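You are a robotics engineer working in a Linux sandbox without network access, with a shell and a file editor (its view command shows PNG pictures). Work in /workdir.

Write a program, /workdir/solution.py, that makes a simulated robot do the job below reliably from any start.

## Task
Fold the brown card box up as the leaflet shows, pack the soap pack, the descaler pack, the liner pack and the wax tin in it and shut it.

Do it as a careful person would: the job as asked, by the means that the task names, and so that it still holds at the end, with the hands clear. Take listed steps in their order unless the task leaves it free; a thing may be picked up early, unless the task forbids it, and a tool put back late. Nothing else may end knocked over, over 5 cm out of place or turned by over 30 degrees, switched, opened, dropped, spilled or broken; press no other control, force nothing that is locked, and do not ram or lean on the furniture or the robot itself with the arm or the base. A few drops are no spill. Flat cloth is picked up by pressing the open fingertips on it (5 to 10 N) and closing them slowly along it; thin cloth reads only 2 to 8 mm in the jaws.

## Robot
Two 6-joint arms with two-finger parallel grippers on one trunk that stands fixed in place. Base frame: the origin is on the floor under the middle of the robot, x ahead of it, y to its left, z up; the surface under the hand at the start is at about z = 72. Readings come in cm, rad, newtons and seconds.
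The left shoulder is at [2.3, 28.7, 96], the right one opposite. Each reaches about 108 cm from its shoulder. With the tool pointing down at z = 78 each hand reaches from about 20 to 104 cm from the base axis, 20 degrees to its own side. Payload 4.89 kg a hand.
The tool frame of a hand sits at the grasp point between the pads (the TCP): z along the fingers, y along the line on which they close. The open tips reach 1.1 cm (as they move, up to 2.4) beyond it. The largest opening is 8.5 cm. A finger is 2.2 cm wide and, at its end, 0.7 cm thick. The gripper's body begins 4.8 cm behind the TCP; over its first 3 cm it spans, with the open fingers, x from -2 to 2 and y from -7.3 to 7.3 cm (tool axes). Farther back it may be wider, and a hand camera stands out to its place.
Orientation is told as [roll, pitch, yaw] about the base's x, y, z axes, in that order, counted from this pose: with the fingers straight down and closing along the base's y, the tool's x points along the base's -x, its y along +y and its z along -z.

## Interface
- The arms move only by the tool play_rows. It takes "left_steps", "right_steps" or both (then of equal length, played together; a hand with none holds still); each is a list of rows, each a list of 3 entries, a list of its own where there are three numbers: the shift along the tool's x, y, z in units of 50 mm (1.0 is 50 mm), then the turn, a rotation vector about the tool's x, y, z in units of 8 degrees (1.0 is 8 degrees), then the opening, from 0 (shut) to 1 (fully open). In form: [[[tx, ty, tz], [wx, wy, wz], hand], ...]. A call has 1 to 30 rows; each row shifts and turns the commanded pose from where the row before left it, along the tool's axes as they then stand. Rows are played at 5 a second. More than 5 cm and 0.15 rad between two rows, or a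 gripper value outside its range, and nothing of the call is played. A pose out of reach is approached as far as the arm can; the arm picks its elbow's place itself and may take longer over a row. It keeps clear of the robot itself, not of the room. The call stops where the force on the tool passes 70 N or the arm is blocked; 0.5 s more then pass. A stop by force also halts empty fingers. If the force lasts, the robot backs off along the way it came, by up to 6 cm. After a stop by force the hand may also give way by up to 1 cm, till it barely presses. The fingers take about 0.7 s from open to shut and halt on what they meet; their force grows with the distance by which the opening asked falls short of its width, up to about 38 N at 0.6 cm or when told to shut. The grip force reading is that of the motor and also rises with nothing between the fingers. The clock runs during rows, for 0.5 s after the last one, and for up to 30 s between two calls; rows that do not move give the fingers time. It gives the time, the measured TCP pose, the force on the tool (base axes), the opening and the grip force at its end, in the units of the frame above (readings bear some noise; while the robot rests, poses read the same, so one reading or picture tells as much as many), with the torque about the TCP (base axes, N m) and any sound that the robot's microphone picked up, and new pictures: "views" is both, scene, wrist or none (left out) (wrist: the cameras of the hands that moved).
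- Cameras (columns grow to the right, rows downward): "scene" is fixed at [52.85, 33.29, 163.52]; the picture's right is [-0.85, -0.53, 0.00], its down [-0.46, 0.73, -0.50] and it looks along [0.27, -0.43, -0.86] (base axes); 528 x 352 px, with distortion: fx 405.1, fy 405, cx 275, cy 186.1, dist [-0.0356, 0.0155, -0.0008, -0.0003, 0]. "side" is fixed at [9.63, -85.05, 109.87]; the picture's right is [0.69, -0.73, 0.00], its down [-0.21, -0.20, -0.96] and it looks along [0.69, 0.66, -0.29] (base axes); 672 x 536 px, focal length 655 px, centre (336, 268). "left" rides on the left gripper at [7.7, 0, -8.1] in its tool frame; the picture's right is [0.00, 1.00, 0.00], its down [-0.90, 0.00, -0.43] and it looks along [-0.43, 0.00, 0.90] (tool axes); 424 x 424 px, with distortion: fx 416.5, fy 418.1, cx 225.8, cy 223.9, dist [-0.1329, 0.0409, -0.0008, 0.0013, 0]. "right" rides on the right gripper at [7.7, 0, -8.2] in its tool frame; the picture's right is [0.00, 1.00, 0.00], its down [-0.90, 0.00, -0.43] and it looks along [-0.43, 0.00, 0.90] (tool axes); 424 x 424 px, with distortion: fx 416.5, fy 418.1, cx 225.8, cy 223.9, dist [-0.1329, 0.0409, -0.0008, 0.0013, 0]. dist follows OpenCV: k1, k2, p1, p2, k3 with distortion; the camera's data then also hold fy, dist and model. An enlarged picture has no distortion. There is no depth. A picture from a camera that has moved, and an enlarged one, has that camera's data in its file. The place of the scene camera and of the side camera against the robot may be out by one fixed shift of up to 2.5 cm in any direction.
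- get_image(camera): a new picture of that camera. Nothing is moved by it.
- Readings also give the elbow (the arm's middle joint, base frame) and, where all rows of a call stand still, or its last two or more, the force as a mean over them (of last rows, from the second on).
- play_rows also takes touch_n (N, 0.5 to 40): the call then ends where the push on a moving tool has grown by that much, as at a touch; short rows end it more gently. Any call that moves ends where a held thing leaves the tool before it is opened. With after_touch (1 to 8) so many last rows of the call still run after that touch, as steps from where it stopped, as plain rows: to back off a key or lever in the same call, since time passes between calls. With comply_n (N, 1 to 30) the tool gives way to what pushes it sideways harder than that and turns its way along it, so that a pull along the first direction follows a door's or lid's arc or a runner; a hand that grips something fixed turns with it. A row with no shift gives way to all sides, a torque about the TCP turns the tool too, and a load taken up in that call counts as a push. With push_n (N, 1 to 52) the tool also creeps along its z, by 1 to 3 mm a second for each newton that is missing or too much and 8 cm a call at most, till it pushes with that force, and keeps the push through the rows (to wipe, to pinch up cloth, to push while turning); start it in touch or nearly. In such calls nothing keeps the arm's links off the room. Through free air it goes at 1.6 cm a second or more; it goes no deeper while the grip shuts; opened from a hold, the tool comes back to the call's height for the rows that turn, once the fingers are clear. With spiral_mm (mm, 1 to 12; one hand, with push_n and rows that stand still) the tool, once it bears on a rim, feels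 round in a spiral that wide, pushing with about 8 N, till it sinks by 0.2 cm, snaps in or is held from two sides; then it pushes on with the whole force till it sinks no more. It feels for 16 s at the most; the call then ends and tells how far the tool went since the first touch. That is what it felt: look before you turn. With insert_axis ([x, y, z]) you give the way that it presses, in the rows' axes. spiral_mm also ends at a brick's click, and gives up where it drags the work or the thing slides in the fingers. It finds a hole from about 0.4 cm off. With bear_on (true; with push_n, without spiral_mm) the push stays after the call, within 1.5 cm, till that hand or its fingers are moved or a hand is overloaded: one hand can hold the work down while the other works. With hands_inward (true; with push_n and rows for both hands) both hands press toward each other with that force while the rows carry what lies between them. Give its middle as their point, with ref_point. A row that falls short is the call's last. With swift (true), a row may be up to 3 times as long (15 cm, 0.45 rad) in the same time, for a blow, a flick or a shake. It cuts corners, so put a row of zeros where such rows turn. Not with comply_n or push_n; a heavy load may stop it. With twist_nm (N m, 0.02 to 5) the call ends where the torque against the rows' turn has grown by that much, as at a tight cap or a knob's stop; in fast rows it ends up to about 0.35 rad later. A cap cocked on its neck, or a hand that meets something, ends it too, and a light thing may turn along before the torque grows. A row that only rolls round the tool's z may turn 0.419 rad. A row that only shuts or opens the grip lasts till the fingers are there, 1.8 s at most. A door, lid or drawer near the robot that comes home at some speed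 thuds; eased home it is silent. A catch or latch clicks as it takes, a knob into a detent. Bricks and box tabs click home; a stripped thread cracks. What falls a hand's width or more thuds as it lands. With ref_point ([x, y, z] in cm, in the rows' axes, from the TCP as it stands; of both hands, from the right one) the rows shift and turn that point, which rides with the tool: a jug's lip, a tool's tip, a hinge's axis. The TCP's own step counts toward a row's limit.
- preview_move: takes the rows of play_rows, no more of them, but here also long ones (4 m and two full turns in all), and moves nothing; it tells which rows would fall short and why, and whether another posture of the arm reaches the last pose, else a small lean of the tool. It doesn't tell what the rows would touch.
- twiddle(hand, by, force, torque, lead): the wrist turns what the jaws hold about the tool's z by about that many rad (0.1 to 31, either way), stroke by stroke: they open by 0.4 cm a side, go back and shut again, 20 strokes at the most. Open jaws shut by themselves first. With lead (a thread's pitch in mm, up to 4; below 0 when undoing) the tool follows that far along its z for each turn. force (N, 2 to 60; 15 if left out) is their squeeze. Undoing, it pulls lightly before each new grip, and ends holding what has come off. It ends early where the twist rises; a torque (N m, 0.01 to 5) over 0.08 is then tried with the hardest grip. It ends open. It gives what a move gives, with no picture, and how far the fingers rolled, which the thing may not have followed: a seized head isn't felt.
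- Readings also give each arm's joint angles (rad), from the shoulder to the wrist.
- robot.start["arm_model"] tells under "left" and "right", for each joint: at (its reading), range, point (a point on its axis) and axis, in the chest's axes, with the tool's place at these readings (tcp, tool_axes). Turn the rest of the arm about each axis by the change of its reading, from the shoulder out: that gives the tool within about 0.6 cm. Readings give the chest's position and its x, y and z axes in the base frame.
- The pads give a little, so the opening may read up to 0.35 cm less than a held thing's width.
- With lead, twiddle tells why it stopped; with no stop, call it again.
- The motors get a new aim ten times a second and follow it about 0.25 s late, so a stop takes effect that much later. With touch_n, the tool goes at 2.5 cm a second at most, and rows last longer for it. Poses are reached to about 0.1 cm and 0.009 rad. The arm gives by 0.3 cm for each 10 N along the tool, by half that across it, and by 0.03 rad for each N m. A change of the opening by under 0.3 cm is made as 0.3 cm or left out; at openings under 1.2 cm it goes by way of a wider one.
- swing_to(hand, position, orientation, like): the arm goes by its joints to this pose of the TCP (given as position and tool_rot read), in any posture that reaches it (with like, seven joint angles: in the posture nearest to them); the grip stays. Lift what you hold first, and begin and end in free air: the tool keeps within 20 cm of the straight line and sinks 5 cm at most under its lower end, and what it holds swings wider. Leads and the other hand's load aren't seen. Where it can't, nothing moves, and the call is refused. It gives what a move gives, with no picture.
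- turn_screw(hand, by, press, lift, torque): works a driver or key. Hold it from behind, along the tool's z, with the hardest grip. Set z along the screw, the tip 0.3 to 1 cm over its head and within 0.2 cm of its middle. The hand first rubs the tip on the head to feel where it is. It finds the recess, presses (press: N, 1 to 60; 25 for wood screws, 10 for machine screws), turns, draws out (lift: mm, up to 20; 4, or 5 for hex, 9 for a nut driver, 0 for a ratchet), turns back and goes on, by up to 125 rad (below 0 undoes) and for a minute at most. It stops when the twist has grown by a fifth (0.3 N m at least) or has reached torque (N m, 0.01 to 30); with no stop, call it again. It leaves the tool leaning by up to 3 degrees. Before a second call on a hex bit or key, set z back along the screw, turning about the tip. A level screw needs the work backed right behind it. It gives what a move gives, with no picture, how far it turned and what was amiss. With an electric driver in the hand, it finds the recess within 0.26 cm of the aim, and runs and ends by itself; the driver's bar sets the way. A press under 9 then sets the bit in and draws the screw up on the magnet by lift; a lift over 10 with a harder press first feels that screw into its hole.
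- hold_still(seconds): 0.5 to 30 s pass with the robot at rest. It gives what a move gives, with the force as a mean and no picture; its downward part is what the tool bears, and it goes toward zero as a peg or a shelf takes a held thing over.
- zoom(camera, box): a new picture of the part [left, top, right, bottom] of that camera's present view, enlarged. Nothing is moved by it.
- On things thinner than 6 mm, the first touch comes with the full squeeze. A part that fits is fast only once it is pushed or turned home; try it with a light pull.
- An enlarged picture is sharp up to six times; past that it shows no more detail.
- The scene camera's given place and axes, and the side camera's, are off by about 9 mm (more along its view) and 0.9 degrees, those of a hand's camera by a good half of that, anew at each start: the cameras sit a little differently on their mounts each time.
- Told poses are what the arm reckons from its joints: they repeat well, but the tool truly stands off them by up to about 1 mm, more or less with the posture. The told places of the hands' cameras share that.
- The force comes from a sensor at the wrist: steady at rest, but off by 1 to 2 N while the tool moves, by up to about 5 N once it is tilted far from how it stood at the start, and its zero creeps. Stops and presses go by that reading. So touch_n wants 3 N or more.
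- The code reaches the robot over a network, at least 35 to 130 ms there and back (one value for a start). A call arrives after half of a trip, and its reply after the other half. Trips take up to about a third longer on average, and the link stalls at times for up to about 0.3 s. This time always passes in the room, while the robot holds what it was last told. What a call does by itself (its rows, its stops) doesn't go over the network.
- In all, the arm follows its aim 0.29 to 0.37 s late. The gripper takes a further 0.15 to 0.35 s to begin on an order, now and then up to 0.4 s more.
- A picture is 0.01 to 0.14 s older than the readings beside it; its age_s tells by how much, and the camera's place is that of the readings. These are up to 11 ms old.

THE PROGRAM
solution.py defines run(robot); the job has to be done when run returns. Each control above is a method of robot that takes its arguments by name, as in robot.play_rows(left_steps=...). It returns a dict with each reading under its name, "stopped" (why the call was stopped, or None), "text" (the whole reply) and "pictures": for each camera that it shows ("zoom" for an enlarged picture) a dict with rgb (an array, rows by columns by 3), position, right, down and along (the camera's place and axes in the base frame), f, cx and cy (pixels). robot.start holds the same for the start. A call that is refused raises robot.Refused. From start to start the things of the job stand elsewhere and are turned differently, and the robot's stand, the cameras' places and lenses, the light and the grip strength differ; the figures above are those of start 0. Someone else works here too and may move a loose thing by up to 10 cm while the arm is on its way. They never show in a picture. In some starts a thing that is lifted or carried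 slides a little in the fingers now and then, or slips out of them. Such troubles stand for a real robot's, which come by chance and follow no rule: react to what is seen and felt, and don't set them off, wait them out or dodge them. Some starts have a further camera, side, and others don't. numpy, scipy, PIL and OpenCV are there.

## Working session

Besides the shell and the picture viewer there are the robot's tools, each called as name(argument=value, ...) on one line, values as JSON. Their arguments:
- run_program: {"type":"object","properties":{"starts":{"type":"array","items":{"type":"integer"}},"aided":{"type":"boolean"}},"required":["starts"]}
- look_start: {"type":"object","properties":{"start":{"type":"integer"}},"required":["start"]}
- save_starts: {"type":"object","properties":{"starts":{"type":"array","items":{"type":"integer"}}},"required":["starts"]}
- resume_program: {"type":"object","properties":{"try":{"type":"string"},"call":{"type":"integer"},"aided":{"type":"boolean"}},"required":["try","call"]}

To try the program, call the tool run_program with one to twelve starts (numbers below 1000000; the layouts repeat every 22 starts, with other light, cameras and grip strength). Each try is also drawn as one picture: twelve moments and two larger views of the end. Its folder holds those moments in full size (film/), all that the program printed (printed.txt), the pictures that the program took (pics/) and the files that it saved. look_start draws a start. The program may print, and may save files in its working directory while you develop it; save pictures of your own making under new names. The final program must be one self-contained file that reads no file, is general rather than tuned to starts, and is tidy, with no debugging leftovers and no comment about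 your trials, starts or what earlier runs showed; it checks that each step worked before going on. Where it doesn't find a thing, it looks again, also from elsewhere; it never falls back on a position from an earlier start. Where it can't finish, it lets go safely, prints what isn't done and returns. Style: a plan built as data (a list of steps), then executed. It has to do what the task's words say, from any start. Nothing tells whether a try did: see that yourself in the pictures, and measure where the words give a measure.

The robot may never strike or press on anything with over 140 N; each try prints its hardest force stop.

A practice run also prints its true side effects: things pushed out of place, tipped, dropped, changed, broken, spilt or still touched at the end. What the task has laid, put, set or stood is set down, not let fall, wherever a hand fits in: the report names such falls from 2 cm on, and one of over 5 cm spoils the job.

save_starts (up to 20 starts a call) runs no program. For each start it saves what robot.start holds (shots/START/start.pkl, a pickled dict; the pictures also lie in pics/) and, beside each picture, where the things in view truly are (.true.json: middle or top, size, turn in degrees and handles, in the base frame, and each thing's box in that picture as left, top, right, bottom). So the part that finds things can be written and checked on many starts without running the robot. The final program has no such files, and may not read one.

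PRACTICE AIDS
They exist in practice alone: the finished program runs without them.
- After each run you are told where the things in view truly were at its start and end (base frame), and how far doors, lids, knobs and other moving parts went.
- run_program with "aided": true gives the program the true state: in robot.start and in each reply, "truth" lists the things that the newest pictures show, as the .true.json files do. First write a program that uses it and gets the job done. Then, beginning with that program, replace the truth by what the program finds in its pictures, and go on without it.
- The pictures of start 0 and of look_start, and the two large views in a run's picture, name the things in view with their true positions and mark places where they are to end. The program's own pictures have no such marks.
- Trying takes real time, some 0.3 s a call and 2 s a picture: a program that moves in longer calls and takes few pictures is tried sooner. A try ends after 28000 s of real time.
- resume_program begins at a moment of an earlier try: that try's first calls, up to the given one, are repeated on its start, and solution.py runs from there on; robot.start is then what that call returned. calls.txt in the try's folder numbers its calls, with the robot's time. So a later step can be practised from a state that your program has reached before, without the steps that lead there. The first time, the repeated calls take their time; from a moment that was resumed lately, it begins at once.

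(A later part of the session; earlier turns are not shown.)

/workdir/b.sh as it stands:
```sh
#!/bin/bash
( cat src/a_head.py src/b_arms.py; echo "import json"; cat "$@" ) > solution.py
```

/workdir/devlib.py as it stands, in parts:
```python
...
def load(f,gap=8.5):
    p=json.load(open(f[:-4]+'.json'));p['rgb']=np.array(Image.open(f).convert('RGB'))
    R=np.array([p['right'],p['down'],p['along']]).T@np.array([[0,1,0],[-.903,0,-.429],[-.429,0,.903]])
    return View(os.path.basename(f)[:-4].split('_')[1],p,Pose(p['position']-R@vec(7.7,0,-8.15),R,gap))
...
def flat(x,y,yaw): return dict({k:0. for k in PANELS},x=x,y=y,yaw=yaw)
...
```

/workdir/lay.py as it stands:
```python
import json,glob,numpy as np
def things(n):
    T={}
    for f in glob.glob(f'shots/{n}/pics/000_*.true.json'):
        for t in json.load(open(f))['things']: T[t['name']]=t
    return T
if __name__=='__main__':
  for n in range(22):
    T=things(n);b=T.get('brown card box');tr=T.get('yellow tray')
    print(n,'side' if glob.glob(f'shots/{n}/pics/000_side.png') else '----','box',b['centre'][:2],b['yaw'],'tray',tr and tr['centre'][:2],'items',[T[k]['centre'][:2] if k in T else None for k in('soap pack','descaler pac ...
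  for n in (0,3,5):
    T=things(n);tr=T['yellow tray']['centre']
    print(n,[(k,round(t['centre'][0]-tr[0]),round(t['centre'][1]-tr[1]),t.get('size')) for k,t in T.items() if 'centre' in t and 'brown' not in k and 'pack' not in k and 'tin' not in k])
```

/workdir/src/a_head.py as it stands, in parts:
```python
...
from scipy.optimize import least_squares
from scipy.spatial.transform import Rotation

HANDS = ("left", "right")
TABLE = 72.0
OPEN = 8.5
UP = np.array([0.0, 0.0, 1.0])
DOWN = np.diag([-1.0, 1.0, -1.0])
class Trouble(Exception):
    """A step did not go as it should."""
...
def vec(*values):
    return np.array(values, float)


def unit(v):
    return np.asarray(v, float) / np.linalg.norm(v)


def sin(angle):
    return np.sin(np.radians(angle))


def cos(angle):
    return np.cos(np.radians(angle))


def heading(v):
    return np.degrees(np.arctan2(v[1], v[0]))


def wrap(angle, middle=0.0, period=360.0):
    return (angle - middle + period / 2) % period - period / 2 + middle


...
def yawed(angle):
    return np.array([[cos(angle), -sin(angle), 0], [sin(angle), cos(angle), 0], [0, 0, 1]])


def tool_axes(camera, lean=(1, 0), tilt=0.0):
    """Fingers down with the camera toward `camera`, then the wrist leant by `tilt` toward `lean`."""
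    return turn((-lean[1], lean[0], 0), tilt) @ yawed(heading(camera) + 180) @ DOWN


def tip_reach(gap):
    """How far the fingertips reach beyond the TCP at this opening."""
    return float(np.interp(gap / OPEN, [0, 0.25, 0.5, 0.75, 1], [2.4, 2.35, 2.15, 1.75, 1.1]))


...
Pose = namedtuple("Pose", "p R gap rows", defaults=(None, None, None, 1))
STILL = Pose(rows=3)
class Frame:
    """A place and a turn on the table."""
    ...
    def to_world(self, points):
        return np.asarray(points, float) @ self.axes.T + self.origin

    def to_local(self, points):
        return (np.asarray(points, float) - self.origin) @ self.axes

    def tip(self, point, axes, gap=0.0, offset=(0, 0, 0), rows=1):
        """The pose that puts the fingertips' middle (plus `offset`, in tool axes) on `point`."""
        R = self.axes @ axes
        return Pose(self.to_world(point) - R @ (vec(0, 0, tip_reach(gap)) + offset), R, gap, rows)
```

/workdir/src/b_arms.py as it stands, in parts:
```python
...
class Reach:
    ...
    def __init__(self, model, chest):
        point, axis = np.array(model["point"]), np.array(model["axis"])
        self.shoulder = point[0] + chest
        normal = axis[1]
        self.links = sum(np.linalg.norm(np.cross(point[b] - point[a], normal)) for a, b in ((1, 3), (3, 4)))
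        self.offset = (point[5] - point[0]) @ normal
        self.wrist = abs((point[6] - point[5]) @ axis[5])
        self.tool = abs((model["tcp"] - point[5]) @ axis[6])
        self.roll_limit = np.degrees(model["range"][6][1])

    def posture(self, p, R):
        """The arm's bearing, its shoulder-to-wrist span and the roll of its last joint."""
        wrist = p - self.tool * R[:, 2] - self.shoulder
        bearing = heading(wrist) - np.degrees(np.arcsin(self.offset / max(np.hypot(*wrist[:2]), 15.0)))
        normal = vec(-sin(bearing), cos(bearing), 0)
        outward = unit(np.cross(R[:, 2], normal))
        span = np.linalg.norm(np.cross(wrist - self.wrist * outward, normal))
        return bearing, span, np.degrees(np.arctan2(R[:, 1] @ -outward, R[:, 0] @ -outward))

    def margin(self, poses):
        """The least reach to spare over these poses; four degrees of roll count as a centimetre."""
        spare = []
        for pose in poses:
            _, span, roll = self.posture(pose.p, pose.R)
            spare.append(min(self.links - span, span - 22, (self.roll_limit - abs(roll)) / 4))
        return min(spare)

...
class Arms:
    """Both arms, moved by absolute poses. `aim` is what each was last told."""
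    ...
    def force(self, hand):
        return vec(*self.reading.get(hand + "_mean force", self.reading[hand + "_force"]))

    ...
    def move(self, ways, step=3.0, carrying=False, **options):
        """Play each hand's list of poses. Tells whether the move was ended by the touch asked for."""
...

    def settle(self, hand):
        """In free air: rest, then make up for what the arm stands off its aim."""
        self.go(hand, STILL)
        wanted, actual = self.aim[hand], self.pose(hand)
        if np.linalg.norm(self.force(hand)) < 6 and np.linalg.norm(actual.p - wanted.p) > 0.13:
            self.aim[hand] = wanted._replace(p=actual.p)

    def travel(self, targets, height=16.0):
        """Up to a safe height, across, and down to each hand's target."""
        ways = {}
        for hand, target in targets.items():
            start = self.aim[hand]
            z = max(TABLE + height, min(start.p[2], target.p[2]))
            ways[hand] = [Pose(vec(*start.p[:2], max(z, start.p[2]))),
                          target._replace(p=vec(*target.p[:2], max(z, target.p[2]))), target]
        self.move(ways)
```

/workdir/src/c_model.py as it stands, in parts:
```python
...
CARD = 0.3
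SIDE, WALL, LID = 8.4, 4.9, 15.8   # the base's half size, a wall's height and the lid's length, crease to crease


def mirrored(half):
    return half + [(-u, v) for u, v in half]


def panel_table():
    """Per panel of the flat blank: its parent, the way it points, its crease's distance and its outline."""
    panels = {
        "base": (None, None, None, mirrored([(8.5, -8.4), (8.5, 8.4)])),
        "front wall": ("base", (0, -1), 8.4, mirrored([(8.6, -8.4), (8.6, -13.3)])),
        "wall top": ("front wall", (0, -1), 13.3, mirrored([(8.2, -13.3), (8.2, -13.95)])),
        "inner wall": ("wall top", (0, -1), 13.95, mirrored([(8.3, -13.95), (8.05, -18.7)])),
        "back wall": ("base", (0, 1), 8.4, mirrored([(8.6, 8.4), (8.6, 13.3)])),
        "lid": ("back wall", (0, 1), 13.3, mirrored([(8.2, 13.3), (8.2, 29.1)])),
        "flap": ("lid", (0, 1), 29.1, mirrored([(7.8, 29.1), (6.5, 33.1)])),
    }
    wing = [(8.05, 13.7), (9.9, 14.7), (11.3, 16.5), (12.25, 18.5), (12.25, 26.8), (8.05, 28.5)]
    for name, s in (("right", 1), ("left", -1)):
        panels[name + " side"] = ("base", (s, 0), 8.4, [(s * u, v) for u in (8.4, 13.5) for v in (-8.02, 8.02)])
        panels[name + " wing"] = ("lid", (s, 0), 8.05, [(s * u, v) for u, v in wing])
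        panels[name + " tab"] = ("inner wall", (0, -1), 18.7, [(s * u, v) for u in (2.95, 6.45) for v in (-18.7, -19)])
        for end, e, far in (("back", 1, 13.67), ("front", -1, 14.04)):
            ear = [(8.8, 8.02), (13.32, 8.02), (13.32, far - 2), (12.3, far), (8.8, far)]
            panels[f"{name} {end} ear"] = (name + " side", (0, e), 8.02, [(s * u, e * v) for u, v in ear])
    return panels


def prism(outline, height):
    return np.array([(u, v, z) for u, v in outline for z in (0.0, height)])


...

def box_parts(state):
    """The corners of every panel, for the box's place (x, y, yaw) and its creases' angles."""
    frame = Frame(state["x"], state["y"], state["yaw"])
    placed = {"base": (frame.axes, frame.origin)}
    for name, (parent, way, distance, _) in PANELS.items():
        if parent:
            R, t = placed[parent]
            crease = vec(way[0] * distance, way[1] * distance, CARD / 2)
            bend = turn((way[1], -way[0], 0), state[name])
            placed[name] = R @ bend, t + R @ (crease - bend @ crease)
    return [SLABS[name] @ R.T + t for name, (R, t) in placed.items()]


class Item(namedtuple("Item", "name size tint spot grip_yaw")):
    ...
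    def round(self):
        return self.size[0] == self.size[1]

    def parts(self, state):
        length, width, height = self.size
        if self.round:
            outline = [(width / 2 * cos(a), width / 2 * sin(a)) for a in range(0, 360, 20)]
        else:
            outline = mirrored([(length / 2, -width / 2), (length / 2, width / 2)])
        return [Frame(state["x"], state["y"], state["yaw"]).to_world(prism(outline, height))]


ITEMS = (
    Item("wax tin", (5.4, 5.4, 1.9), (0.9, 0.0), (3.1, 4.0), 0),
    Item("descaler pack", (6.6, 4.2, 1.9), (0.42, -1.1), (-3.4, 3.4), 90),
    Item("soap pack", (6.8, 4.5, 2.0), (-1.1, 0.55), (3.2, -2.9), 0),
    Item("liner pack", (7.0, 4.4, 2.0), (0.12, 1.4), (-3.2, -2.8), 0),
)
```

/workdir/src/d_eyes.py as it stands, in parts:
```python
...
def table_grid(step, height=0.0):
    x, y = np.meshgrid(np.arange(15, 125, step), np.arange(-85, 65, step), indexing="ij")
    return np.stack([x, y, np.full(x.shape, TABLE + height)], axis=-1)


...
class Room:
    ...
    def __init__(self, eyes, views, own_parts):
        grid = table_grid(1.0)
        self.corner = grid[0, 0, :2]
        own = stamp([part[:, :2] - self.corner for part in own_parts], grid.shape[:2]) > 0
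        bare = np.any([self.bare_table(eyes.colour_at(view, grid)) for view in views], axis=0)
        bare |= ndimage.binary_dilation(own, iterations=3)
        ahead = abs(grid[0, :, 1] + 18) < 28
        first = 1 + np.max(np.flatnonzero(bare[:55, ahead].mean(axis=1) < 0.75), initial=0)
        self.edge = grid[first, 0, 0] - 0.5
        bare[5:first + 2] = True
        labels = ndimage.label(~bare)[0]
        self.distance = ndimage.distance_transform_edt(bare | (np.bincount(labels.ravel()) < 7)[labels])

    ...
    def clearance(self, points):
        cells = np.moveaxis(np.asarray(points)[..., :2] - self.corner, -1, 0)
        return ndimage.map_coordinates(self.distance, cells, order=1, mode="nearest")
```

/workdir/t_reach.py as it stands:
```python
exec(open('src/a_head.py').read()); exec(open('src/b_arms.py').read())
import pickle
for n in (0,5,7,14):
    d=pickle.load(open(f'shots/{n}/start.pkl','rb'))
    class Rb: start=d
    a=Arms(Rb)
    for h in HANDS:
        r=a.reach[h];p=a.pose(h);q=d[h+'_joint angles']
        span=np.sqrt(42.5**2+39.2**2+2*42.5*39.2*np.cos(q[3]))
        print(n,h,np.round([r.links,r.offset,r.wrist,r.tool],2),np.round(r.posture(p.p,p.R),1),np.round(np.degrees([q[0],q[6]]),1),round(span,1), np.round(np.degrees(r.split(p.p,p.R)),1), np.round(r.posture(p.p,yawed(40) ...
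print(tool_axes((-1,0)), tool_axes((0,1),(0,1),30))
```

View /workdir/v/m.png

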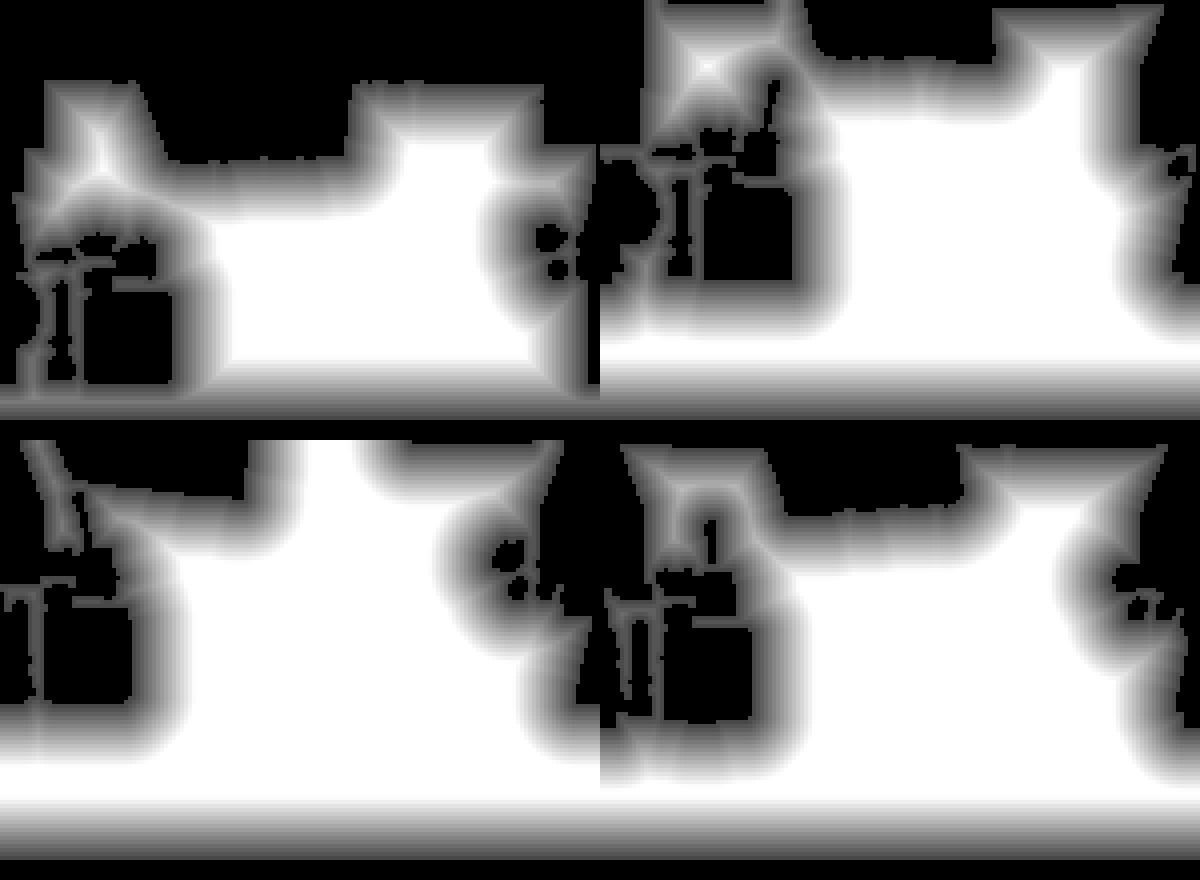

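```bash
cd /workdir; sed -i 's/self.edge = grid\[first, 0, 0\] - 0.5/self.edge = grid[first, 0, 0] - 1.3/' src/d_eyes.py
python3 - <<'EOF'
s=open('src/b_arms.py').read()
a=s.index('    def travel(')
s=s[:a]+'''    def above(self, hand, pose, heights=(27, 21, 15, 12)):
        """The pose lifted as high as the arm reaches, for crossing over things."""
        lifted = [pose._replace(p=vec(*pose.p[:2], max(pose.p[2], TABLE + height))) for height in heights]
        return next((q for q in lifted if self.reach[hand].margin([q]) > 0.7), lifted[-1])

    def travel(self, targets):
        """Up, across and down to each hand's target."""
        self.move({hand: [self.above(hand, self.aim[hand]._replace(rows=1)), self.above(hand, target), target]
                   for hand, target in targets.items()}, step=4.0)
        self.settle(*targets)


'''
a=s.index('    def settle(');b=s.index('    def above(')
s=s[:a]+'''    def settle(self, *hands):
        """In free air: rest, and take the aim from where the hand has come to."""
        self.move({hand: [STILL] for hand in hands})
        for hand in hands:
            actual = self.pose(hand).p
            if np.linalg.norm(self.force(hand)) < 6 and np.linalg.norm(actual - self.aim[hand].p) > 0.13:
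                self.aim[hand] = self.aim[hand]._replace(p=actual)

'''+s[b:]
open('src/b_arms.py','w').write(s)
s=open('src/c_model.py').read()
s=s.replace('''        return [Frame(state["x"], state["y"], state["yaw"]).to_world(prism(outline, height))]
''','''        return [frame_of(state).to_world(prism(outline, height)) + UP * state.get("z", 0)]

    def distance(self, state, points):
        """How far these points lie outside it, seen from above."""
        beyond = abs(frame_of(state).to_local(points)[..., :2]) - np.divide(self.size[:2], 2)
        return np.linalg.norm(np.maximum(beyond, 0), axis=-1)
''').replace('''    frame = Frame(state["x"], state["y"], state["yaw"])
''','''    frame = frame_of(state)
''').replace('''def box_parts(state):''','''def frame_of(state):
    return Frame(state["x"], state["y"], state["yaw"])


def box_parts(state):''')
s=s.replace('''def mirrored(half):''','''FRONT, BACK, RIGHT, LEFT = (0, -1), (0, 1), (1, 0), (-1, 0)
NAMED = {1: "right", -1: "left"}


def mirrored(half):''',1).replace('crease to crease\n\n\nFRONT','crease to crease\nFRONT')
s=s.replace('for name, s in (("right", 1), ("left", -1)):','for s, name in NAMED.items():')
open('src/c_model.py','w').write(s)
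EOF
cat > src/e_layout.py <<'EOF'
# ---------------------------------------------------------------- where to work

WORK_YAW = 180.0   # the front wall toward the left hand and the lid toward the right one
MIDDLE = (0, 7, 0)
BLANK = np.array([(u, v, 0) for u in np.linspace(-13.5, 13.5, 10) for v in np.linspace(-19, 33, 18)
                  if abs(u) < 8.5 or -14.5 < v < 29])
FINGER_ROOM = np.array([(u, v, 0) for u in np.linspace(-17, 17, 12) for v in np.linspace(-25, 38, 22)])
WRIST_ROOM = np.array([(u, v, 0) for u in (-8, 0, 8) for v in (-38, -32, -26, 40, 46, 52)])
WATCH = {"left": ((0, -12, 37), tool_axes(FRONT)), "right": ((0, 27, 37), tool_axes(BACK))}
FARTHEST = [("left", (-12.6, -8, 2), tool_axes(FRONT)), ("left", (-8.4, -3.8, 2), tool_axes(FRONT)),
            ("left", (-4, 22.8, 6), tool_axes(LEFT, FRONT, 36)), ("left", *WATCH["left"]),
            ("right", (-14.5, -3, 6), tool_axes(BACK)), ("right", (-4, -7.3, 6), tool_axes(BACK, LEFT, 20))]

Lift = namedtuple("Lift", "side pusher camera holder axes")
Slide = namedtuple("Slide", "hand camera path")
Grip = namedtuple("Grip", "hand axes width")


def other(hand):
    return HANDS[1 - HANDS.index(hand)]


def hand_balls(pose):
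    """The hand as balls: their middles and radii."""
    balls = [(0, 0, -7, 3.5), (0, 0, -13, 4.2), (0, 0, -19, 4.2), (0, 0, -25, 6),
             (7.7, 0, -9.7, 2.6), (-4, 0, -10, 2.4)]
    for s in (1, -1):
        balls += [(x, s * (pose.gap / 2 + 0.6), tip_reach(pose.gap) - 0.7, 0.7) for x in (-0.5, 0.5)]
        balls += [(0, s * (pose.gap / 2 + 1.2), -2, 1.5), (0, s * (3.9 + pose.gap / 9), -6.5, 2.4)]
    balls = np.array(balls)
    return balls[:, :3] @ pose.R.T + pose.p, balls[:, 3]


def hands_apart(a, b):
    (pa, ra), (pb, rb) = hand_balls(a), hand_balls(b)
    return np.min(cdist(pa, pb) - ra[:, None] - rb)


def cloud(parts):
    """Points all over those parts that stand up from the table."""
    points = [part[0] + UP * 100 for part in parts[:1]]
    for part in parts:
        if part[:, 2].max() > TABLE + 1:
            for a, b in itertools.combinations(part[1::2], 2):
                points += list(np.linspace(a, b, 2 + int(np.linalg.norm(b - a) / 0.8)))
    return np.array(points)


def handle_pose(frame, side, camera, gap=0.0, height=1.5):
    return frame.tip((side * SIDE, 0, height), tool_axes(camera))._replace(gap=gap)


def grip_pose(frame, grip, height, gap):
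    return frame.tip((0, 0, height + 0.7 + 0.8 * abs(grip.axes[2, 0])), grip.axes, grip.width)._replace(gap=gap)


class Layout:
    """Chooses places, ways and holds that the arms reach and that keep clear of the room's things."""

    def __init__(self, reach, room):
        self.reach, self.room = reach, room

    def crowding(self, points, wanted):
        return np.sum(np.maximum(wanted - self.room.clearance(points), 0) ** 2)

    def work_place(self, now):
        """The clearest place where both hands reach all of the box."""
        options = []
        for x, y in itertools.product(self.room.edge + np.arange(15.7, 36), range(-40, 10)):
            frame = Frame(x, y, WORK_YAW)
            if self.room.clearance(frame.to_world(BLANK)).min() < 1.5:
                continue
            spare = min(self.reach[hand].margin([frame.tip(point, axes)]) for hand, point, axes in FARTHEST)
            if spare > 1:
                cost = 3 * self.crowding(frame.to_world(BLANK), 5) + self.crowding(frame.to_world(WRIST_ROOM), 7)
                options.append((cost + 25 * max(4 - spare, 0) + np.linalg.norm(frame.origin - now.origin), frame))
        if not options:
            raise Trouble("there is no free place where both hands reach the box")
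        return min(options, key=lambda option: option[0])[1]

    def lift(self, frame, side):
        """How both hands can raise this side where the box lies, or None."""
        spot, options = frame.to_world((side * 15, 0, 0)), []
        if spot[0] < self.room.edge + 0.5 or self.room.clearance(spot) < 2:
            return None
        for pusher, camera in itertools.product(HANDS, (FRONT, BACK)):
            holder = other(pusher)
            pushes = [frame.tip((side * u, 0, z), tool_axes(camera)) for u, z in ((15, 0), (15, 10), (7.5, 4))]
            spare = self.reach[pusher].margin(pushes)
            if spare < 1:
                continue
            for bearing, tilt, roll in itertools.product(range(-90, 91, 30), (22, 30, 38), (-90, 90)):
                lean = yawed(bearing) @ (-side, 0, 0)
                axes = tool_axes(yawed(roll) @ lean, lean, tilt)
                holds = [frame.tip((-side * 4, 0, z), axes) for z in (0, 10)]
                least = min(spare, self.reach[holder].margin(holds), *(1 + hands_apart(holds[0], q) for q in pushes))
                leftward = (holds[0].p - 24 * holds[0].R[:, 2] - pushes[2].p)[1] * (1 if holder == "left" else -1)
                if least > 1.5 and leftward > -3:
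                    merit = min(least, 4) + min(leftward, 15) / 5 - tilt / 20 + (pusher == "right")
                    options.append((merit, Lift(side, pusher, camera, holder, axes)))
        return max(options, key=lambda option: option[0], default=(0, None))[1]

    def paths(self, start, goal, places):
        """Ways that shift the box, turn it about its middle and shift it on; the best first."""
        a, b = (frame.to_world(MIDDLE)[:2] for frame in (start, goal))
        change, options = wrap(goal.yaw - start.yaw), []
        turns = [change, change - 360 * np.sign(change)] if abs(change) > 150 else [change]
        around = [(a + b) / 2 + offset for offset in itertools.product(range(-12, 13, 4), repeat=2)]
        for pivot, angle in itertools.product([a, b] + around, turns):
            knots, path = np.array([(*a, 0), (*pivot, 0), (*pivot, angle), (*b, angle)]), []
            for p, q in zip(knots, knots[1:]):
                count = 1 + int(max(np.linalg.norm((q - p)[:2]) / 2, abs(q - p)[2] / 4))
                for x, y, turned in np.linspace(p, q, count + 1)[1:]:
                    path.append(Frame(*(vec(x, y, 0) - yawed(start.yaw + turned) @ MIDDLE)[:2], start.yaw + turned))
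            swept = np.concatenate([frame.to_world(BLANK) for frame in path])
            lying = self.room.clearance(start.to_world(BLANK)).min()
            if pivot[0] > self.room.edge + 10 and self.room.clearance(swept).min() > min(2.0, lying - 0.5):
                hit = sum(item.distance(place, swept).min() < 1.5 for item, place in places.items())
                options.append((25 * hit + np.linalg.norm(pivot - a) + np.linalg.norm(pivot - b), path))
        return [path for _, path in sorted(options, key=lambda option: option[0])]

    def slide(self, start, goal, places, sides):
        """A side out of `sides`, and how a hand can slide the box by it to the goal; or None."""
        for path in self.paths(start, goal, places):
            for side, hand, camera in itertools.product(sides, HANDS[::-1], (FRONT, BACK)):
                ends = [handle_pose(frame, side, camera, height=10) for frame in (start, goal)]
                if self.reach[hand].margin(ends + [handle_pose(frame, side, camera) for frame in path]) > 1.5:
                    return side, Slide(hand, camera, path)
        return None

    def drag(self, start, places):
        """A nearby place with a free way to it, where a side can be raised."""
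        options = []
        for length, bearing in itertools.product((6, 10, 14, 18), range(90, 271, 15)):
            path = [Frame(*start.origin[:2] + k * vec(cos(bearing), sin(bearing)), start.yaw)
                    for k in range(2, length + 1, 2)]
            swept = np.concatenate([frame.to_world(BLANK) for frame in path])
            if self.room.clearance(swept).min() > 1 and path[-1].to_world(MIDDLE)[0] > self.room.edge + 10:
                hit = sum(item.distance(place, swept).min() < 1 for item, place in places.items())
                options.append((20 * hit + length + abs(bearing - 180) / 30, path[-2], path[-1]))
        for _, almost, goal in sorted(options, key=lambda option: option[0]):
            if any(self.lift(almost, side) and self.lift(goal, side) for side in NAMED):
                return goal
        raise Trouble("the box cannot be brought within reach of both hands")

    def awkwardness(self, hand, pose, obstacles):
        """What speaks against this pose of a hand: infinite if it is out of reach or hits something."""
        spare = self.reach[hand].margin([pose, pose._replace(p=pose.p + UP * 9)])
        middles, radii = hand_balls(pose)
        free = np.min(cdist(middles, obstacles).min(axis=1) - radii)
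        into = np.maximum(radii - self.room.clearance(middles), 0)
        lowest = middles[:, 2] - radii - TABLE
        if spare < 1 or free < 0 or into[lowest < 3].any() or lowest[radii > 2].min() < 0.8:
            return np.inf
        return max(4 - spare, 0) + 4 * max(1 - free, 0) + 3 * into[lowest < 23].sum()

    def grips(self, item, place, obstacles):
        """The ways to take an item, each with its cost; the best first."""
        frame, options = frame_of(place), []
        for hand, bearing, tilt in itertools.product(HANDS, range(0, 360, 30 if item.round else 90), (0, 20, 32, 42)):
            way, lengthwise = (cos(bearing), sin(bearing)), not item.round and bearing % 180 == 90
            grip = Grip(hand, tool_axes(way, way, tilt), item.size[0 if lengthwise else 1])
            pose = grip_pose(frame, grip, 0, min(grip.width + 2.2, OPEN))
            roll = abs(self.reach[hand].posture(pose.p, pose.R)[2])
            cost = self.awkwardness(hand, pose, obstacles) + tilt / 6 + 4 * lengthwise + roll / 90 + (hand == "right")
            if cost < np.inf:
                options.append((cost, grip))
        return sorted(options, key=lambda option: option[0])

    def spare_spot(self, place, grip, keep_off, obstacles):
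        """A free place to set an item down with this grip, best where an upright hand can take it again."""
        spots = table_grid(2.0).reshape(-1, 3)
        spots = spots[(spots[:, 0] > self.room.edge + 6) & (self.room.clearance(spots) > 5.5)]
        spots = spots[cdist(spots[:, :2], keep_off[:, :2]).min(axis=1) > 5.6]
        options = []
        for spot in spots:
            upright = max(reach.margin([Pose(spot + UP * 12, DOWN)]) for reach in self.reach.values())
            cost = min(max(4 - upright, 0) * 4, 25) + np.hypot(spot[0] - place["x"], spot[1] - place["y"]) / 6
            options.append((cost + 2 * max(10 - self.room.clearance([spot])[0], 0), spot))
        for _, spot in sorted(options, key=lambda option: option[0]):
            for offset in (0, 45, -45):
                bearing = heading(self.reach[grip.hand].shoulder - spot) + offset
                frame = Frame(*spot[:2], bearing - heading(grip.axes[:, 0]))
                if self.awkwardness(grip.hand, grip_pose(frame, grip, 0, min(grip.width + 2.2, OPEN)), obstacles) < 6:
                    return frame
        return None


EOF
sed -i 's/^from scipy.spatial.transform import Rotation/from scipy.spatial.distance import cdist\nfrom scipy.spatial.transform import Rotation/' src/a_head.py
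sed -i 's/self.room.clearance(spot) < 2:/self.room.clearance([spot])[0] < 2:/' src/e_layout.py
cat > t_lay.py <<'EOF'
from devlib import *
import lay,pickle
TY={3:27,4:37,9:42,12:42,13:42,14:32,20:37}
XE={3:35,4:40,9:45,12:40,13:50,14:25,20:45}
class FakeRoom(Room):
    def __init__(s,xe,ty):
        g=table_grid(1.0);s.corner=g[0,0,:2];s.edge=xe;x,y=g[...,0],g[...,1]
        ob=(x<20)|(x>xe+80)|((y>ty-11)&(x>xe+4)&(x<xe+25))|((y>ty-7)&(x>xe+4)&(x<xe+40))|((x>xe+60)&(y>ty-47)&(y<ty-3))|((y<ty-102)&(x>xe+25))|(y<-78)
        s.distance=ndimage.distance_transform_edt(~ob)
class Rb: start=pickle.load(open('shots/0/start.pkl','rb'))
A=Arms(Rb)
for n in map(int,sys.argv[1:]) if sys.argv[1:] else range(22):
    T=lay.things(n);b=T['brown card box'];tr=T.get('yellow tray')
    xe,ty=(tr['centre'][0]-14.6,tr['centre'][1]) if tr else (XE[n],TY[n])
    L=Layout(A.reach,FakeRoom(xe,ty));X=Frame(*b['centre'][:2],b['yaw']);t=time.time()
    places={it:dict(x=T[it.name]['centre'][0],y=T[it.name]['centre'][1],yaw=T[it.name]['yaw']) for it in ITEMS}
    W=L.work_place(X);o=f'{n} xe={xe:.0f} ty={ty:.0f} {X.origin[:2]} {X.yaw} W={W.origin[:2]}'
    lifts={s:l for s in NAMED if (l:=L.lift(X,s))}
    if not lifts: X=L.drag(X,places);o+=f' DRAG {X.origin[:2]}';lifts={s:l for s in NAMED if (l:=L.lift(X,s))}
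    r=L.slide(X,W,places,lifts)
    if not r: print(o,'NO SLIDE');continue
    s,sl=r;l=lifts[s];o+=f' s={s} push={l.pusher} tilt={np.degrees(np.arccos(-l.axes[2,2])):.0f} slide={sl.hand} n={len(sl.path)}'
    off=np.concatenate([f.to_world(BLANK) for f in sl.path]+[W.to_world(FINGER_ROOM),X.to_world([(s*u,v,0) for u in (14,17) for v in (-3,0,3)])])
    for it in ITEMS:
        obs=cloud(box_parts(flat(*X.origin[:2],X.yaw))+[k.parts(p)[0] for k,p in places.items() if k!=it])
        G=L.grips(it,places[it],obs)
        if not G: o+=f' [{it.name[:4]} NOGRIP]';continue
        if it.distance(places[it],off).min()<1.5 or not any(g.axes[2,2]<-.999 for c,g in G):
            for c,g in G:
                f=L.spare_spot(places[it],g,np.concatenate([off,obs]),obs)
                if f: break
            o+=f' [{it.name[:4]} {g.hand[0]}{np.degrees(np.arccos(-g.axes[2,2])):.0f} w{g.width} {f and f.origin[:2]}]'
            if f: places[it]=dict(x=f.origin[0],y=f.origin[1],yaw=f.yaw)
    print(o,round(time.time()-t,1))
EOF
python3 t_lay.py
```

```text
0 xe=40 ty=37 [ 74.9 -30.8] -167.0 W=[ 55.7 -17. ] s=1 push=right tilt=38 slide=right n=18 [soap r20 w4.5 [85. -5.]] 0.8
1 xe=50 ty=47 [ 87.  -21.6] 165.0 W=[65.7 -7. ] DRAG [ 77.341 -19.012] s=1 push=left tilt=30 slide=right n=13 [wax  l0 w5.4 [63. 25.]] [desc l0 w4.2 [73. 25.]] [line l20 w4.4 [89. 13.]] 1.3
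2 xe=50 ty=37 [ 74.9 -24.9] 8.0 W=[ 65.7 -15. ] s=1 push=right tilt=38 slide=right n=50 [wax  l20 w5.4 [89. 19.]] [desc l0 w4.2 [79. 17.]] [soap l20 w6.8 [69. 17.]] [line r20 w7.0 [ 93. -41.]] 1.6
3 xe=35 ty=27 [ 77.5 -35.2] 77.0 W=[ 50.7 -24. ] s=-1 push=right tilt=38 slide=right n=38 [wax  r20 w5.4 [85. -9.]] [soap l0 w4.5 [57.  7.]] 1.0
4 xe=40 ty=37 [ 73.7 -26.4] -110.0 W=[ 55.7 -17. ] s=1 push=right tilt=22 slide=right n=32 [desc r32 w4.2 [87.  9.]] [soap l0 w4.5 [73. 15.]] [line l0 w4.4 [63. 15.]] 1.0
5 xe=40 ty=57 [74.7 -9.5] 164.0 W=[55.7  3. ] s=1 push=right tilt=38 slide=right n=17 [wax  l0 w5.4 [63. 35.]] [soap l0 w4.5 [79. 21.]] 0.7
6 xe=35 ty=47 [ 82.4 -23. ] 136.0 W=[50.7 -7. ] s=-1 push=right tilt=22 slide=right n=30 [soap l0 w4.5 [77. 13.]] [line l0 w4.4 [75.  5.]] 0.8
7 xe=55 ty=42 [ 74.9 -20.8] -165.0 W=[ 70.7 -10. ] s=1 push=right tilt=30 slide=right n=12 [wax  r32 w5.4 [87. 21.]] [soap l0 w4.5 [67. 21.]] [line l42 w7.0 [93. 27.]] 0.9
8 xe=50 ty=47 [ 75.  -21.6] -171.0 W=[65.7 -7. ] s=1 push=right tilt=30 slide=right n=13 [wax  l32 w5.4 [91. 27.]] [soap l0 w4.5 [69. 25.]] 0.8
9 xe=45 ty=42 [ 76.7 -22. ] -103.0 W=[ 60.7 -12. ] s=1 push=right tilt=22 slide=right n=33 [desc NOGRIP] [line l0 w4.4 [61. 19.]] 0.7
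10 xe=40 ty=47 [ 76.2 -20.7] 130.0 W=[55.7 -7. ] s=1 push=left tilt=22 slide=right n=24 [wax  l0 w5.4 [79.  9.]] [desc l0 w4.2 [63. 25.]] [soap l0 w4.5 [53. 25.]] 0.9
11 xe=45 ty=42 [ 74.8 -16.8] -157.0 W=[ 60.7 -12. ] s=1 push=right tilt=22 slide=right n=16 [wax  l20 w5.4 [91. 21.]] [desc l0 w4.2 [63. 19.]] 0.9
12 xe=40 ty=42 [ 81.8 -18.3] 143.0 W=[ 55.7 -12. ] s=1 push=left tilt=22 slide=right n=23 [wax  l0 w5.4 [59. 19.]] [soap l0 w4.5 [79. 11.]] [line l0 w4.4 [69. 19.]] 0.9
13 xe=50 ty=42 [ 78.9 -20. ] -143.0 W=[ 65.7 -11. ] s=1 push=right tilt=30 slide=right n=21 [wax  l32 w5.4 [91. 25.]] [desc l0 w4.2 [83. 21.]] [line l0 w4.4 [73. 21.]] 0.9
14 xe=25 ty=32 [ 61.3 -37.3] 72.0 W=[ 40.7 -21. ] s=-1 push=right tilt=22 slide=right n=37 [line l0 w4.4 [75. -1.]] 0.8
15 xe=30 ty=42 [ 82.3 -26.1] -139.0 W=[ 45.7 -12. ] s=1 push=right tilt=38 slide=right n=34 [wax  l0 w5.4 [69. 11.]] [soap l0 w4.5 [63. 19.]] 0.8
16 xe=45 ty=42 [ 73.5 -22.5] 139.0 W=[ 60.7 -12. ] s=1 push=left tilt=22 slide=right n=19 [wax  r20 w5.4 [ 93. -31.]] [desc l0 w4.2 [75. 19.]] [soap l0 w4.5 [65. 19.]] 1.0
17 xe=50 ty=27 [ 82.7 -30.2] 86.0 W=[ 65.7 -13. ] s=-1 push=right tilt=38 slide=right n=34 [wax  l0 w5.4 [89. 11.]] [desc l0 w4.2 [95. 31.]] [soap l32 w6.8 [95. -3.]] [line r0 w4.4 [ 89. -51.]] 1.4
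18 xe=45 ty=42 [ 81.4 -25.3] 146.0 W=[ 60.7 -12. ] s=-1 push=right tilt=22 slide=right n=21 [wax  l0 w5.4 [83. 15.]] [desc l20 w4.2 [91. 21.]] [soap l0 w4.5 [63. 19.]] [line l20 w4.4 [85.  5.]] 1.1
19 xe=40 ty=27 [ 68.2 -33.9] 89.0 W=[ 57.7 -19. ] s=-1 push=right tilt=22 slide=right n=29 [wax  l0 w5.4 [81.  3.]] [desc l0 w4.2 [85. 11.]] [soap l0 w4.5 [89. 19.]] [line l0 w4.4 [91. 27.]] 1.2
20 xe=45 ty=37 [ 77.1 -26.8] -133.0 W=[ 60.7 -16. ] s=1 push=right tilt=30 slide=right n=25 [desc l32 w6.6 [91. 23.]] [line l0 w4.4 [71. 15.]] 0.9
21 xe=40 ty=27 [ 61.6 -32.6] 84.0 W=[ 57.7 -19. ] s=1 push=left tilt=22 slide=right n=30 [desc l0 w4.2 [79. 11.]] [soap l0 w4.5 [81. -5.]] 0.9
```

```bash
cd /workdir; python3 - <<'EOF'
s=open('src/b_arms.py').read()
s=s.replace('''        self.links = sum(np.linalg.norm(np.cross(point[b] - point[a], normal)) for a, b in ((1, 3), (3, 4)))
''','''        self.upper, self.fore = (np.linalg.norm(np.cross(point[b] - point[a], normal)) for a, b in ((1, 3), (3, 4)))
''').replace('self.links - span','self.upper + self.fore - span')
a=s.index('    def posture(');b=s.index('    def margin(')
s=s[:a]+'''    def wrist_joints(self, p, R):
        """The arm's bearing, and its three wrist joints from the shoulder, the forearm's end first."""
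        last = p - self.tool * R[:, 2] - self.shoulder
        bearing = heading(last) - np.degrees(np.arcsin(self.offset / max(np.hypot(*last[:2]), 15.0)))
        normal = vec(-sin(bearing), cos(bearing), 0)
        middle = last - self.wrist * unit(np.cross(R[:, 2], normal))
        return bearing, middle - self.offset * normal, middle, last

    def posture(self, p, R):
        """The arm's bearing, its span from shoulder to wrist and the roll of its last joint."""
        bearing, first, middle, last = self.wrist_joints(p, R)
        return bearing, np.linalg.norm(first), heading((middle - last) @ R)

    def balls(self, pose):
        """The middles of balls of 5 cm radius that cover the wrist and the forearm."""
        _, first, middle, last = self.wrist_joints(pose.p, pose.R)
        span = np.linalg.norm(first)
        along = (span ** 2 + self.upper ** 2 - self.fore ** 2) / (2 * span)
        rise = np.sqrt(max(self.upper ** 2 - along ** 2, 0))
        elbow = first / span * along + unit(np.cross(first, np.cross(UP, first))) * rise
        return self.shoulder + np.array([last, middle, (first + middle) / 2, *np.linspace(first, elbow, 7)])

'''+s[b:]
open('src/b_arms.py','w').write(s)
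s=open('src/e_layout.py').read()
s=s.replace('''FINGER_ROOM = np.array([(u, v, 0) for u in np.linspace(-17, 17, 12) for v in np.linspace(-25, 38, 22)])
WRIST_ROOM = np.array([(u, v, 0) for u in (-8, 0, 8) for v in (-38, -32, -26, 40, 46, 52)])''','''FINGER_ROOM = np.concatenate([BLANK * (1.06, 1.02, 1), [(u, v, 0) for u in (-16.5, 16.5) for v in (-5, -2, 1, 21, 24)],
                              [(u, v, 0) for u in (-3, 0, 3) for v in (-24, -21.5, 36, 39)]])
WRIST_ROOM = np.array([(u, v, 0) for u in (-6, 0, 6) for v in (-32, -26, 38, 43)])''')
s=s.replace('def work_place(self, now):','def work_place(self, now, places):').replace('''"""The clearest place where both hands reach all of the box."""''','''"""A clear place near the robot where both hands reach all of the box."""''')
s=s.replace('''                options.append((cost + 25 * max(4 - spare, 0) + np.linalg.norm(frame.origin - now.origin), frame))
''','''                cost += 12 * len(in_the_way(places, frame.to_world(FINGER_ROOM))) + 20 * max(3.5 - spare, 0)
                options.append((cost + 10 * x + np.linalg.norm(frame.origin - now.origin), frame))
''')
s=s.replace('''                hit = sum(item.distance(place, swept).min() < 1.5 for item, place in places.items())
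                options.append((25 * hit + np.linalg.norm(pivot - a) + np.linalg.norm(pivot - b), path))''','''                length = np.linalg.norm(pivot - a) + np.linalg.norm(pivot - b)
                options.append((25 * len(in_the_way(places, swept)) + length, path))''')
s=s.replace('''                hit = sum(item.distance(place, swept).min() < 1 for item, place in places.items())
                options.append((20 * hit + length + abs(bearing - 180) / 30, path[-2], path[-1]))''','''                cost = 20 * len(in_the_way(places, swept)) + length + abs(bearing - 180) / 30
                options.append((cost, path[-2], path[-1]))''')
s=s.replace('''def handle_pose(''','''def in_the_way(places, points):
    return [item for item, place in places.items() if item.distance(place, points).min() < 1.5]


def handle_pose(''')
a=s.index('    def awkwardness(');b=s.index('    def grips(')
s=s[:a]+'''    def awkwardness(self, hand, pose, obstacles):
        """What speaks against this pose of a hand: infinite if it is out of reach or hits something.
        The room's things are of unknown height, so the arm passes low over them only at a cost."""
        spare = self.reach[hand].margin([pose, pose._replace(p=pose.p + UP * 9)])
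        if spare < 1:
            return np.inf
        middles, radii = hand_balls(pose)
        free = np.min(cdist(middles, obstacles).min(axis=1) - radii)
        arm = self.reach[hand].balls(pose)
        middles, radii = np.concatenate([middles, arm]), np.append(radii, [5] * len(arm))
        into = np.maximum(radii + 0.5 - self.room.clearance(middles), 0)
        lowest = middles[:, 2] - radii - TABLE
        if free < 0 or into[lowest < 3].any() or lowest[radii > 2].min() < 0.8:
            return np.inf
        return max(4 - spare, 0) + 4 * max(1 - free, 0) + 2 * into[lowest < 22.5].sum()

'''+s[b:]
a=s.index('    def spare_spot(')
s=s[:a]+'''    def spare_spot(self, place, grip, keep_off, obstacles):
        """A free place to set an item down with this grip, best where an upright hand can take it again."""
        spots, origin = table_grid(2.0).reshape(-1, 3), frame_of(place).origin
        spots = spots[(spots[:, 0] > self.room.edge + 6) & (self.room.clearance(spots) > 6)]
        spots = spots[cdist(spots[:, :2], keep_off[:, :2]).min(axis=1) > 5.6]
        options = []
        for spot in spots:
            upright = max(reach.margin([Pose(spot + UP * 12, DOWN)]) for reach in self.reach.values())
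            crowded = max(12 - self.room.clearance(np.linspace(origin, spot, 8)[2:]).min(), 0)
            options.append((min(max(4 - upright, 0) * 4, 25) + np.linalg.norm(spot - origin) / 6 + 2 * crowded, spot))
        for _, spot in sorted(options, key=lambda option: option[0]):
            for offset in (0, 45, -45):
                bearing = heading(self.reach[grip.hand].shoulder - spot) + offset
                frame = Frame(*spot[:2], bearing - heading(grip.axes[:, 0]))
                if self.awkwardness(grip.hand, grip_pose(frame, grip, 0, wide(grip)), obstacles) < 4:
                    return frame
        return None


'''
s=s.replace('min(grip.width + 2.2, OPEN)','wide(grip)').replace('''class Layout:''','''def wide(grip):
    return min(grip.width + 2.2, OPEN)


class Layout:''')
open('src/e_layout.py','w').write(s)
EOF
sed -i 's/W=L.work_place(X);/W=L.work_place(X,places);/' t_lay.py; sed -i 's/r.links,/r.upper,r.fore,/' t_reach.py; python3 t_reach.py | head -3; python3 t_lay.py
```

```text
0 left [ 42.51  39.2  -13.4   10.01  24.2 ] [-15.6  55.1  15.6] [15.5 15.6] 55.1 [ 0.  0.  0. -0.] [-15.6  55.1  55.6]
0 right [42.5 39.2 13.4 10.  24.2] [-5.1 52.9  5. ] [-5. -5.] 52.9 [ 0.   0.   0.  -0.1] [-5.1 52.9 45. ]
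5 left [ 42.5   39.2  -13.4   10.    24.21] [ 5.9 44.4 -5.9] [-5.9 -5.9] 44.5 [ 0.  -0.1  0.   0. ] [ 5.8 44.4 34.2]
0 xe=40 ty=37 [ 74.9 -30.8] -167.0 W=[ 55.7 -18. ] s=1 push=right tilt=38 slide=right n=18 [soap r20 w4.5 [71.  3.]] 0.7
1 xe=50 ty=47 [ 87.  -21.6] 165.0 W=[65.7 -8. ] DRAG [ 77.341 -19.012] s=1 push=left tilt=30 slide=right n=13 [wax  l0 w5.4 [57. 17.]] [desc l0 w4.2 [81. 11.]] [line l20 w4.4 [77. 21.]] 1.2
2 xe=50 ty=37 [ 74.9 -24.9] 8.0 W=[ 65.7 -12. ] s=1 push=right tilt=38 slide=right n=50 [wax  l20 w5.4 [57. 13.]] [soap l20 w6.8 [89.  9.]] [line r20 w7.0 [ 93. -41.]] 1.2
3 xe=35 ty=27 [ 77.5 -35.2] 77.0 W=[ 50.7 -24. ] s=-1 push=right tilt=38 slide=right n=38 [wax  r20 w5.4 [63.  5.]] [soap r0 w4.5 [73.  7.]] 0.8
4 xe=40 ty=37 [ 73.7 -26.4] -110.0 W=[ 55.7 -18. ] s=1 push=right tilt=22 slide=right n=32 [desc r32 w4.2 [79.  7.]] [soap l0 w4.5 [71.  1.]] 0.8
5 xe=40 ty=57 [74.7 -9.5] 164.0 W=[55.7 -6. ] s=1 push=right tilt=38 slide=right n=15 0.5
6 xe=35 ty=47 [ 82.4 -23. ] 136.0 W=[50.7 -8. ] s=-1 push=right tilt=22 slide=right n=29 0.6
7 xe=55 ty=42 [ 74.9 -20.8] -165.0 W=[70.7 -7. ] s=1 push=right tilt=30 slide=right n=13 [wax  r32 w5.4 [89. 19.]] [desc r20 w4.2 [79. 19.]] [line l32 w7.0 [61. 19.]] 0.9
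8 xe=50 ty=47 [ 75.  -21.6] -171.0 W=[65.7 -8. ] s=1 push=right tilt=30 slide=right n=13 [wax  l32 w5.4 [77. 17.]] 0.6
9 xe=45 ty=42 [ 76.7 -22. ] -103.0 W=[ 60.7 -13. ] s=1 push=right tilt=22 slide=right n=33 [desc NOGRIP] [line l0 w4.4 [69. 13.]] 0.7
10 xe=40 ty=47 [ 76.2 -20.7] 130.0 W=[ 55.7 -14. ] s=1 push=left tilt=22 slide=right n=22 [soap l0 w4.5 [55. 17.]] 0.7
11 xe=45 ty=42 [ 74.8 -16.8] -157.0 W=[ 60.7 -13. ] s=1 push=right tilt=22 slide=right n=16 [wax  l20 w5.4 [77. 17.]] 0.6
12 xe=40 ty=42 [ 81.8 -18.3] 143.0 W=[ 55.7 -15. ] s=1 push=left tilt=22 slide=right n=22 0.6
13 xe=50 ty=42 [ 78.9 -20. ] -143.0 W=[ 65.7 -12. ] s=1 push=right tilt=30 slide=right n=21 [wax  l32 w5.4 [83. 17.]] [line l0 w4.4 [75. 13.]] 0.7
14 xe=25 ty=32 [ 61.3 -37.3] 72.0 W=[ 40.7 -23. ] s=-1 push=right tilt=22 slide=right n=37 [line l0 w4.4 [59. -1.]] 0.8
15 xe=30 ty=42 [ 82.3 -26.1] -139.0 W=[ 45.7 -22. ] s=1 push=right tilt=38 slide=right n=33 [soap l0 w4.5 [61.  3.]] 0.7
16 xe=45 ty=42 [ 73.5 -22.5] 139.0 W=[ 60.7 -13. ] s=1 push=left tilt=22 slide=right n=18 [wax  r20 w5.4 [ 93. -31.]] [soap l0 w4.5 [85. 17.]] 0.8
17 xe=50 ty=27 [ 82.7 -30.2] 86.0 W=[ 65.7 -14. ] s=-1 push=right tilt=38 slide=right n=34 [wax  r0 w5.4 [81.  5.]] [desc r0 w4.2 [ 89. -51.]] [soap r20 w6.8 [87. 11.]] 1.7
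18 xe=45 ty=42 [ 81.4 -25.3] 146.0 W=[ 60.7 -13. ] s=-1 push=right tilt=22 slide=right n=21 [desc l20 w4.2 [89. 15.]] [soap l0 w4.5 [69. 13.]] [line l20 w4.4 [85.  5.]] 0.8
19 xe=40 ty=27 [ 68.2 -33.9] 89.0 W=[ 55.7 -21. ] s=-1 push=right tilt=22 slide=right n=28 [desc l0 w4.2 [81. -5.]] [line l0 w4.4 [95. 33.]] 0.9
20 xe=45 ty=37 [ 77.1 -26.8] -133.0 W=[ 60.7 -16. ] s=1 push=right tilt=30 slide=right n=25 [desc l32 w6.6 [77.  9.]] [line l0 w4.4 [53. 19.]] 0.8
21 xe=40 ty=27 [ 61.6 -32.6] 84.0 W=[ 55.7 -21. ] s=1 push=left tilt=22 slide=right n=30 0.6
```

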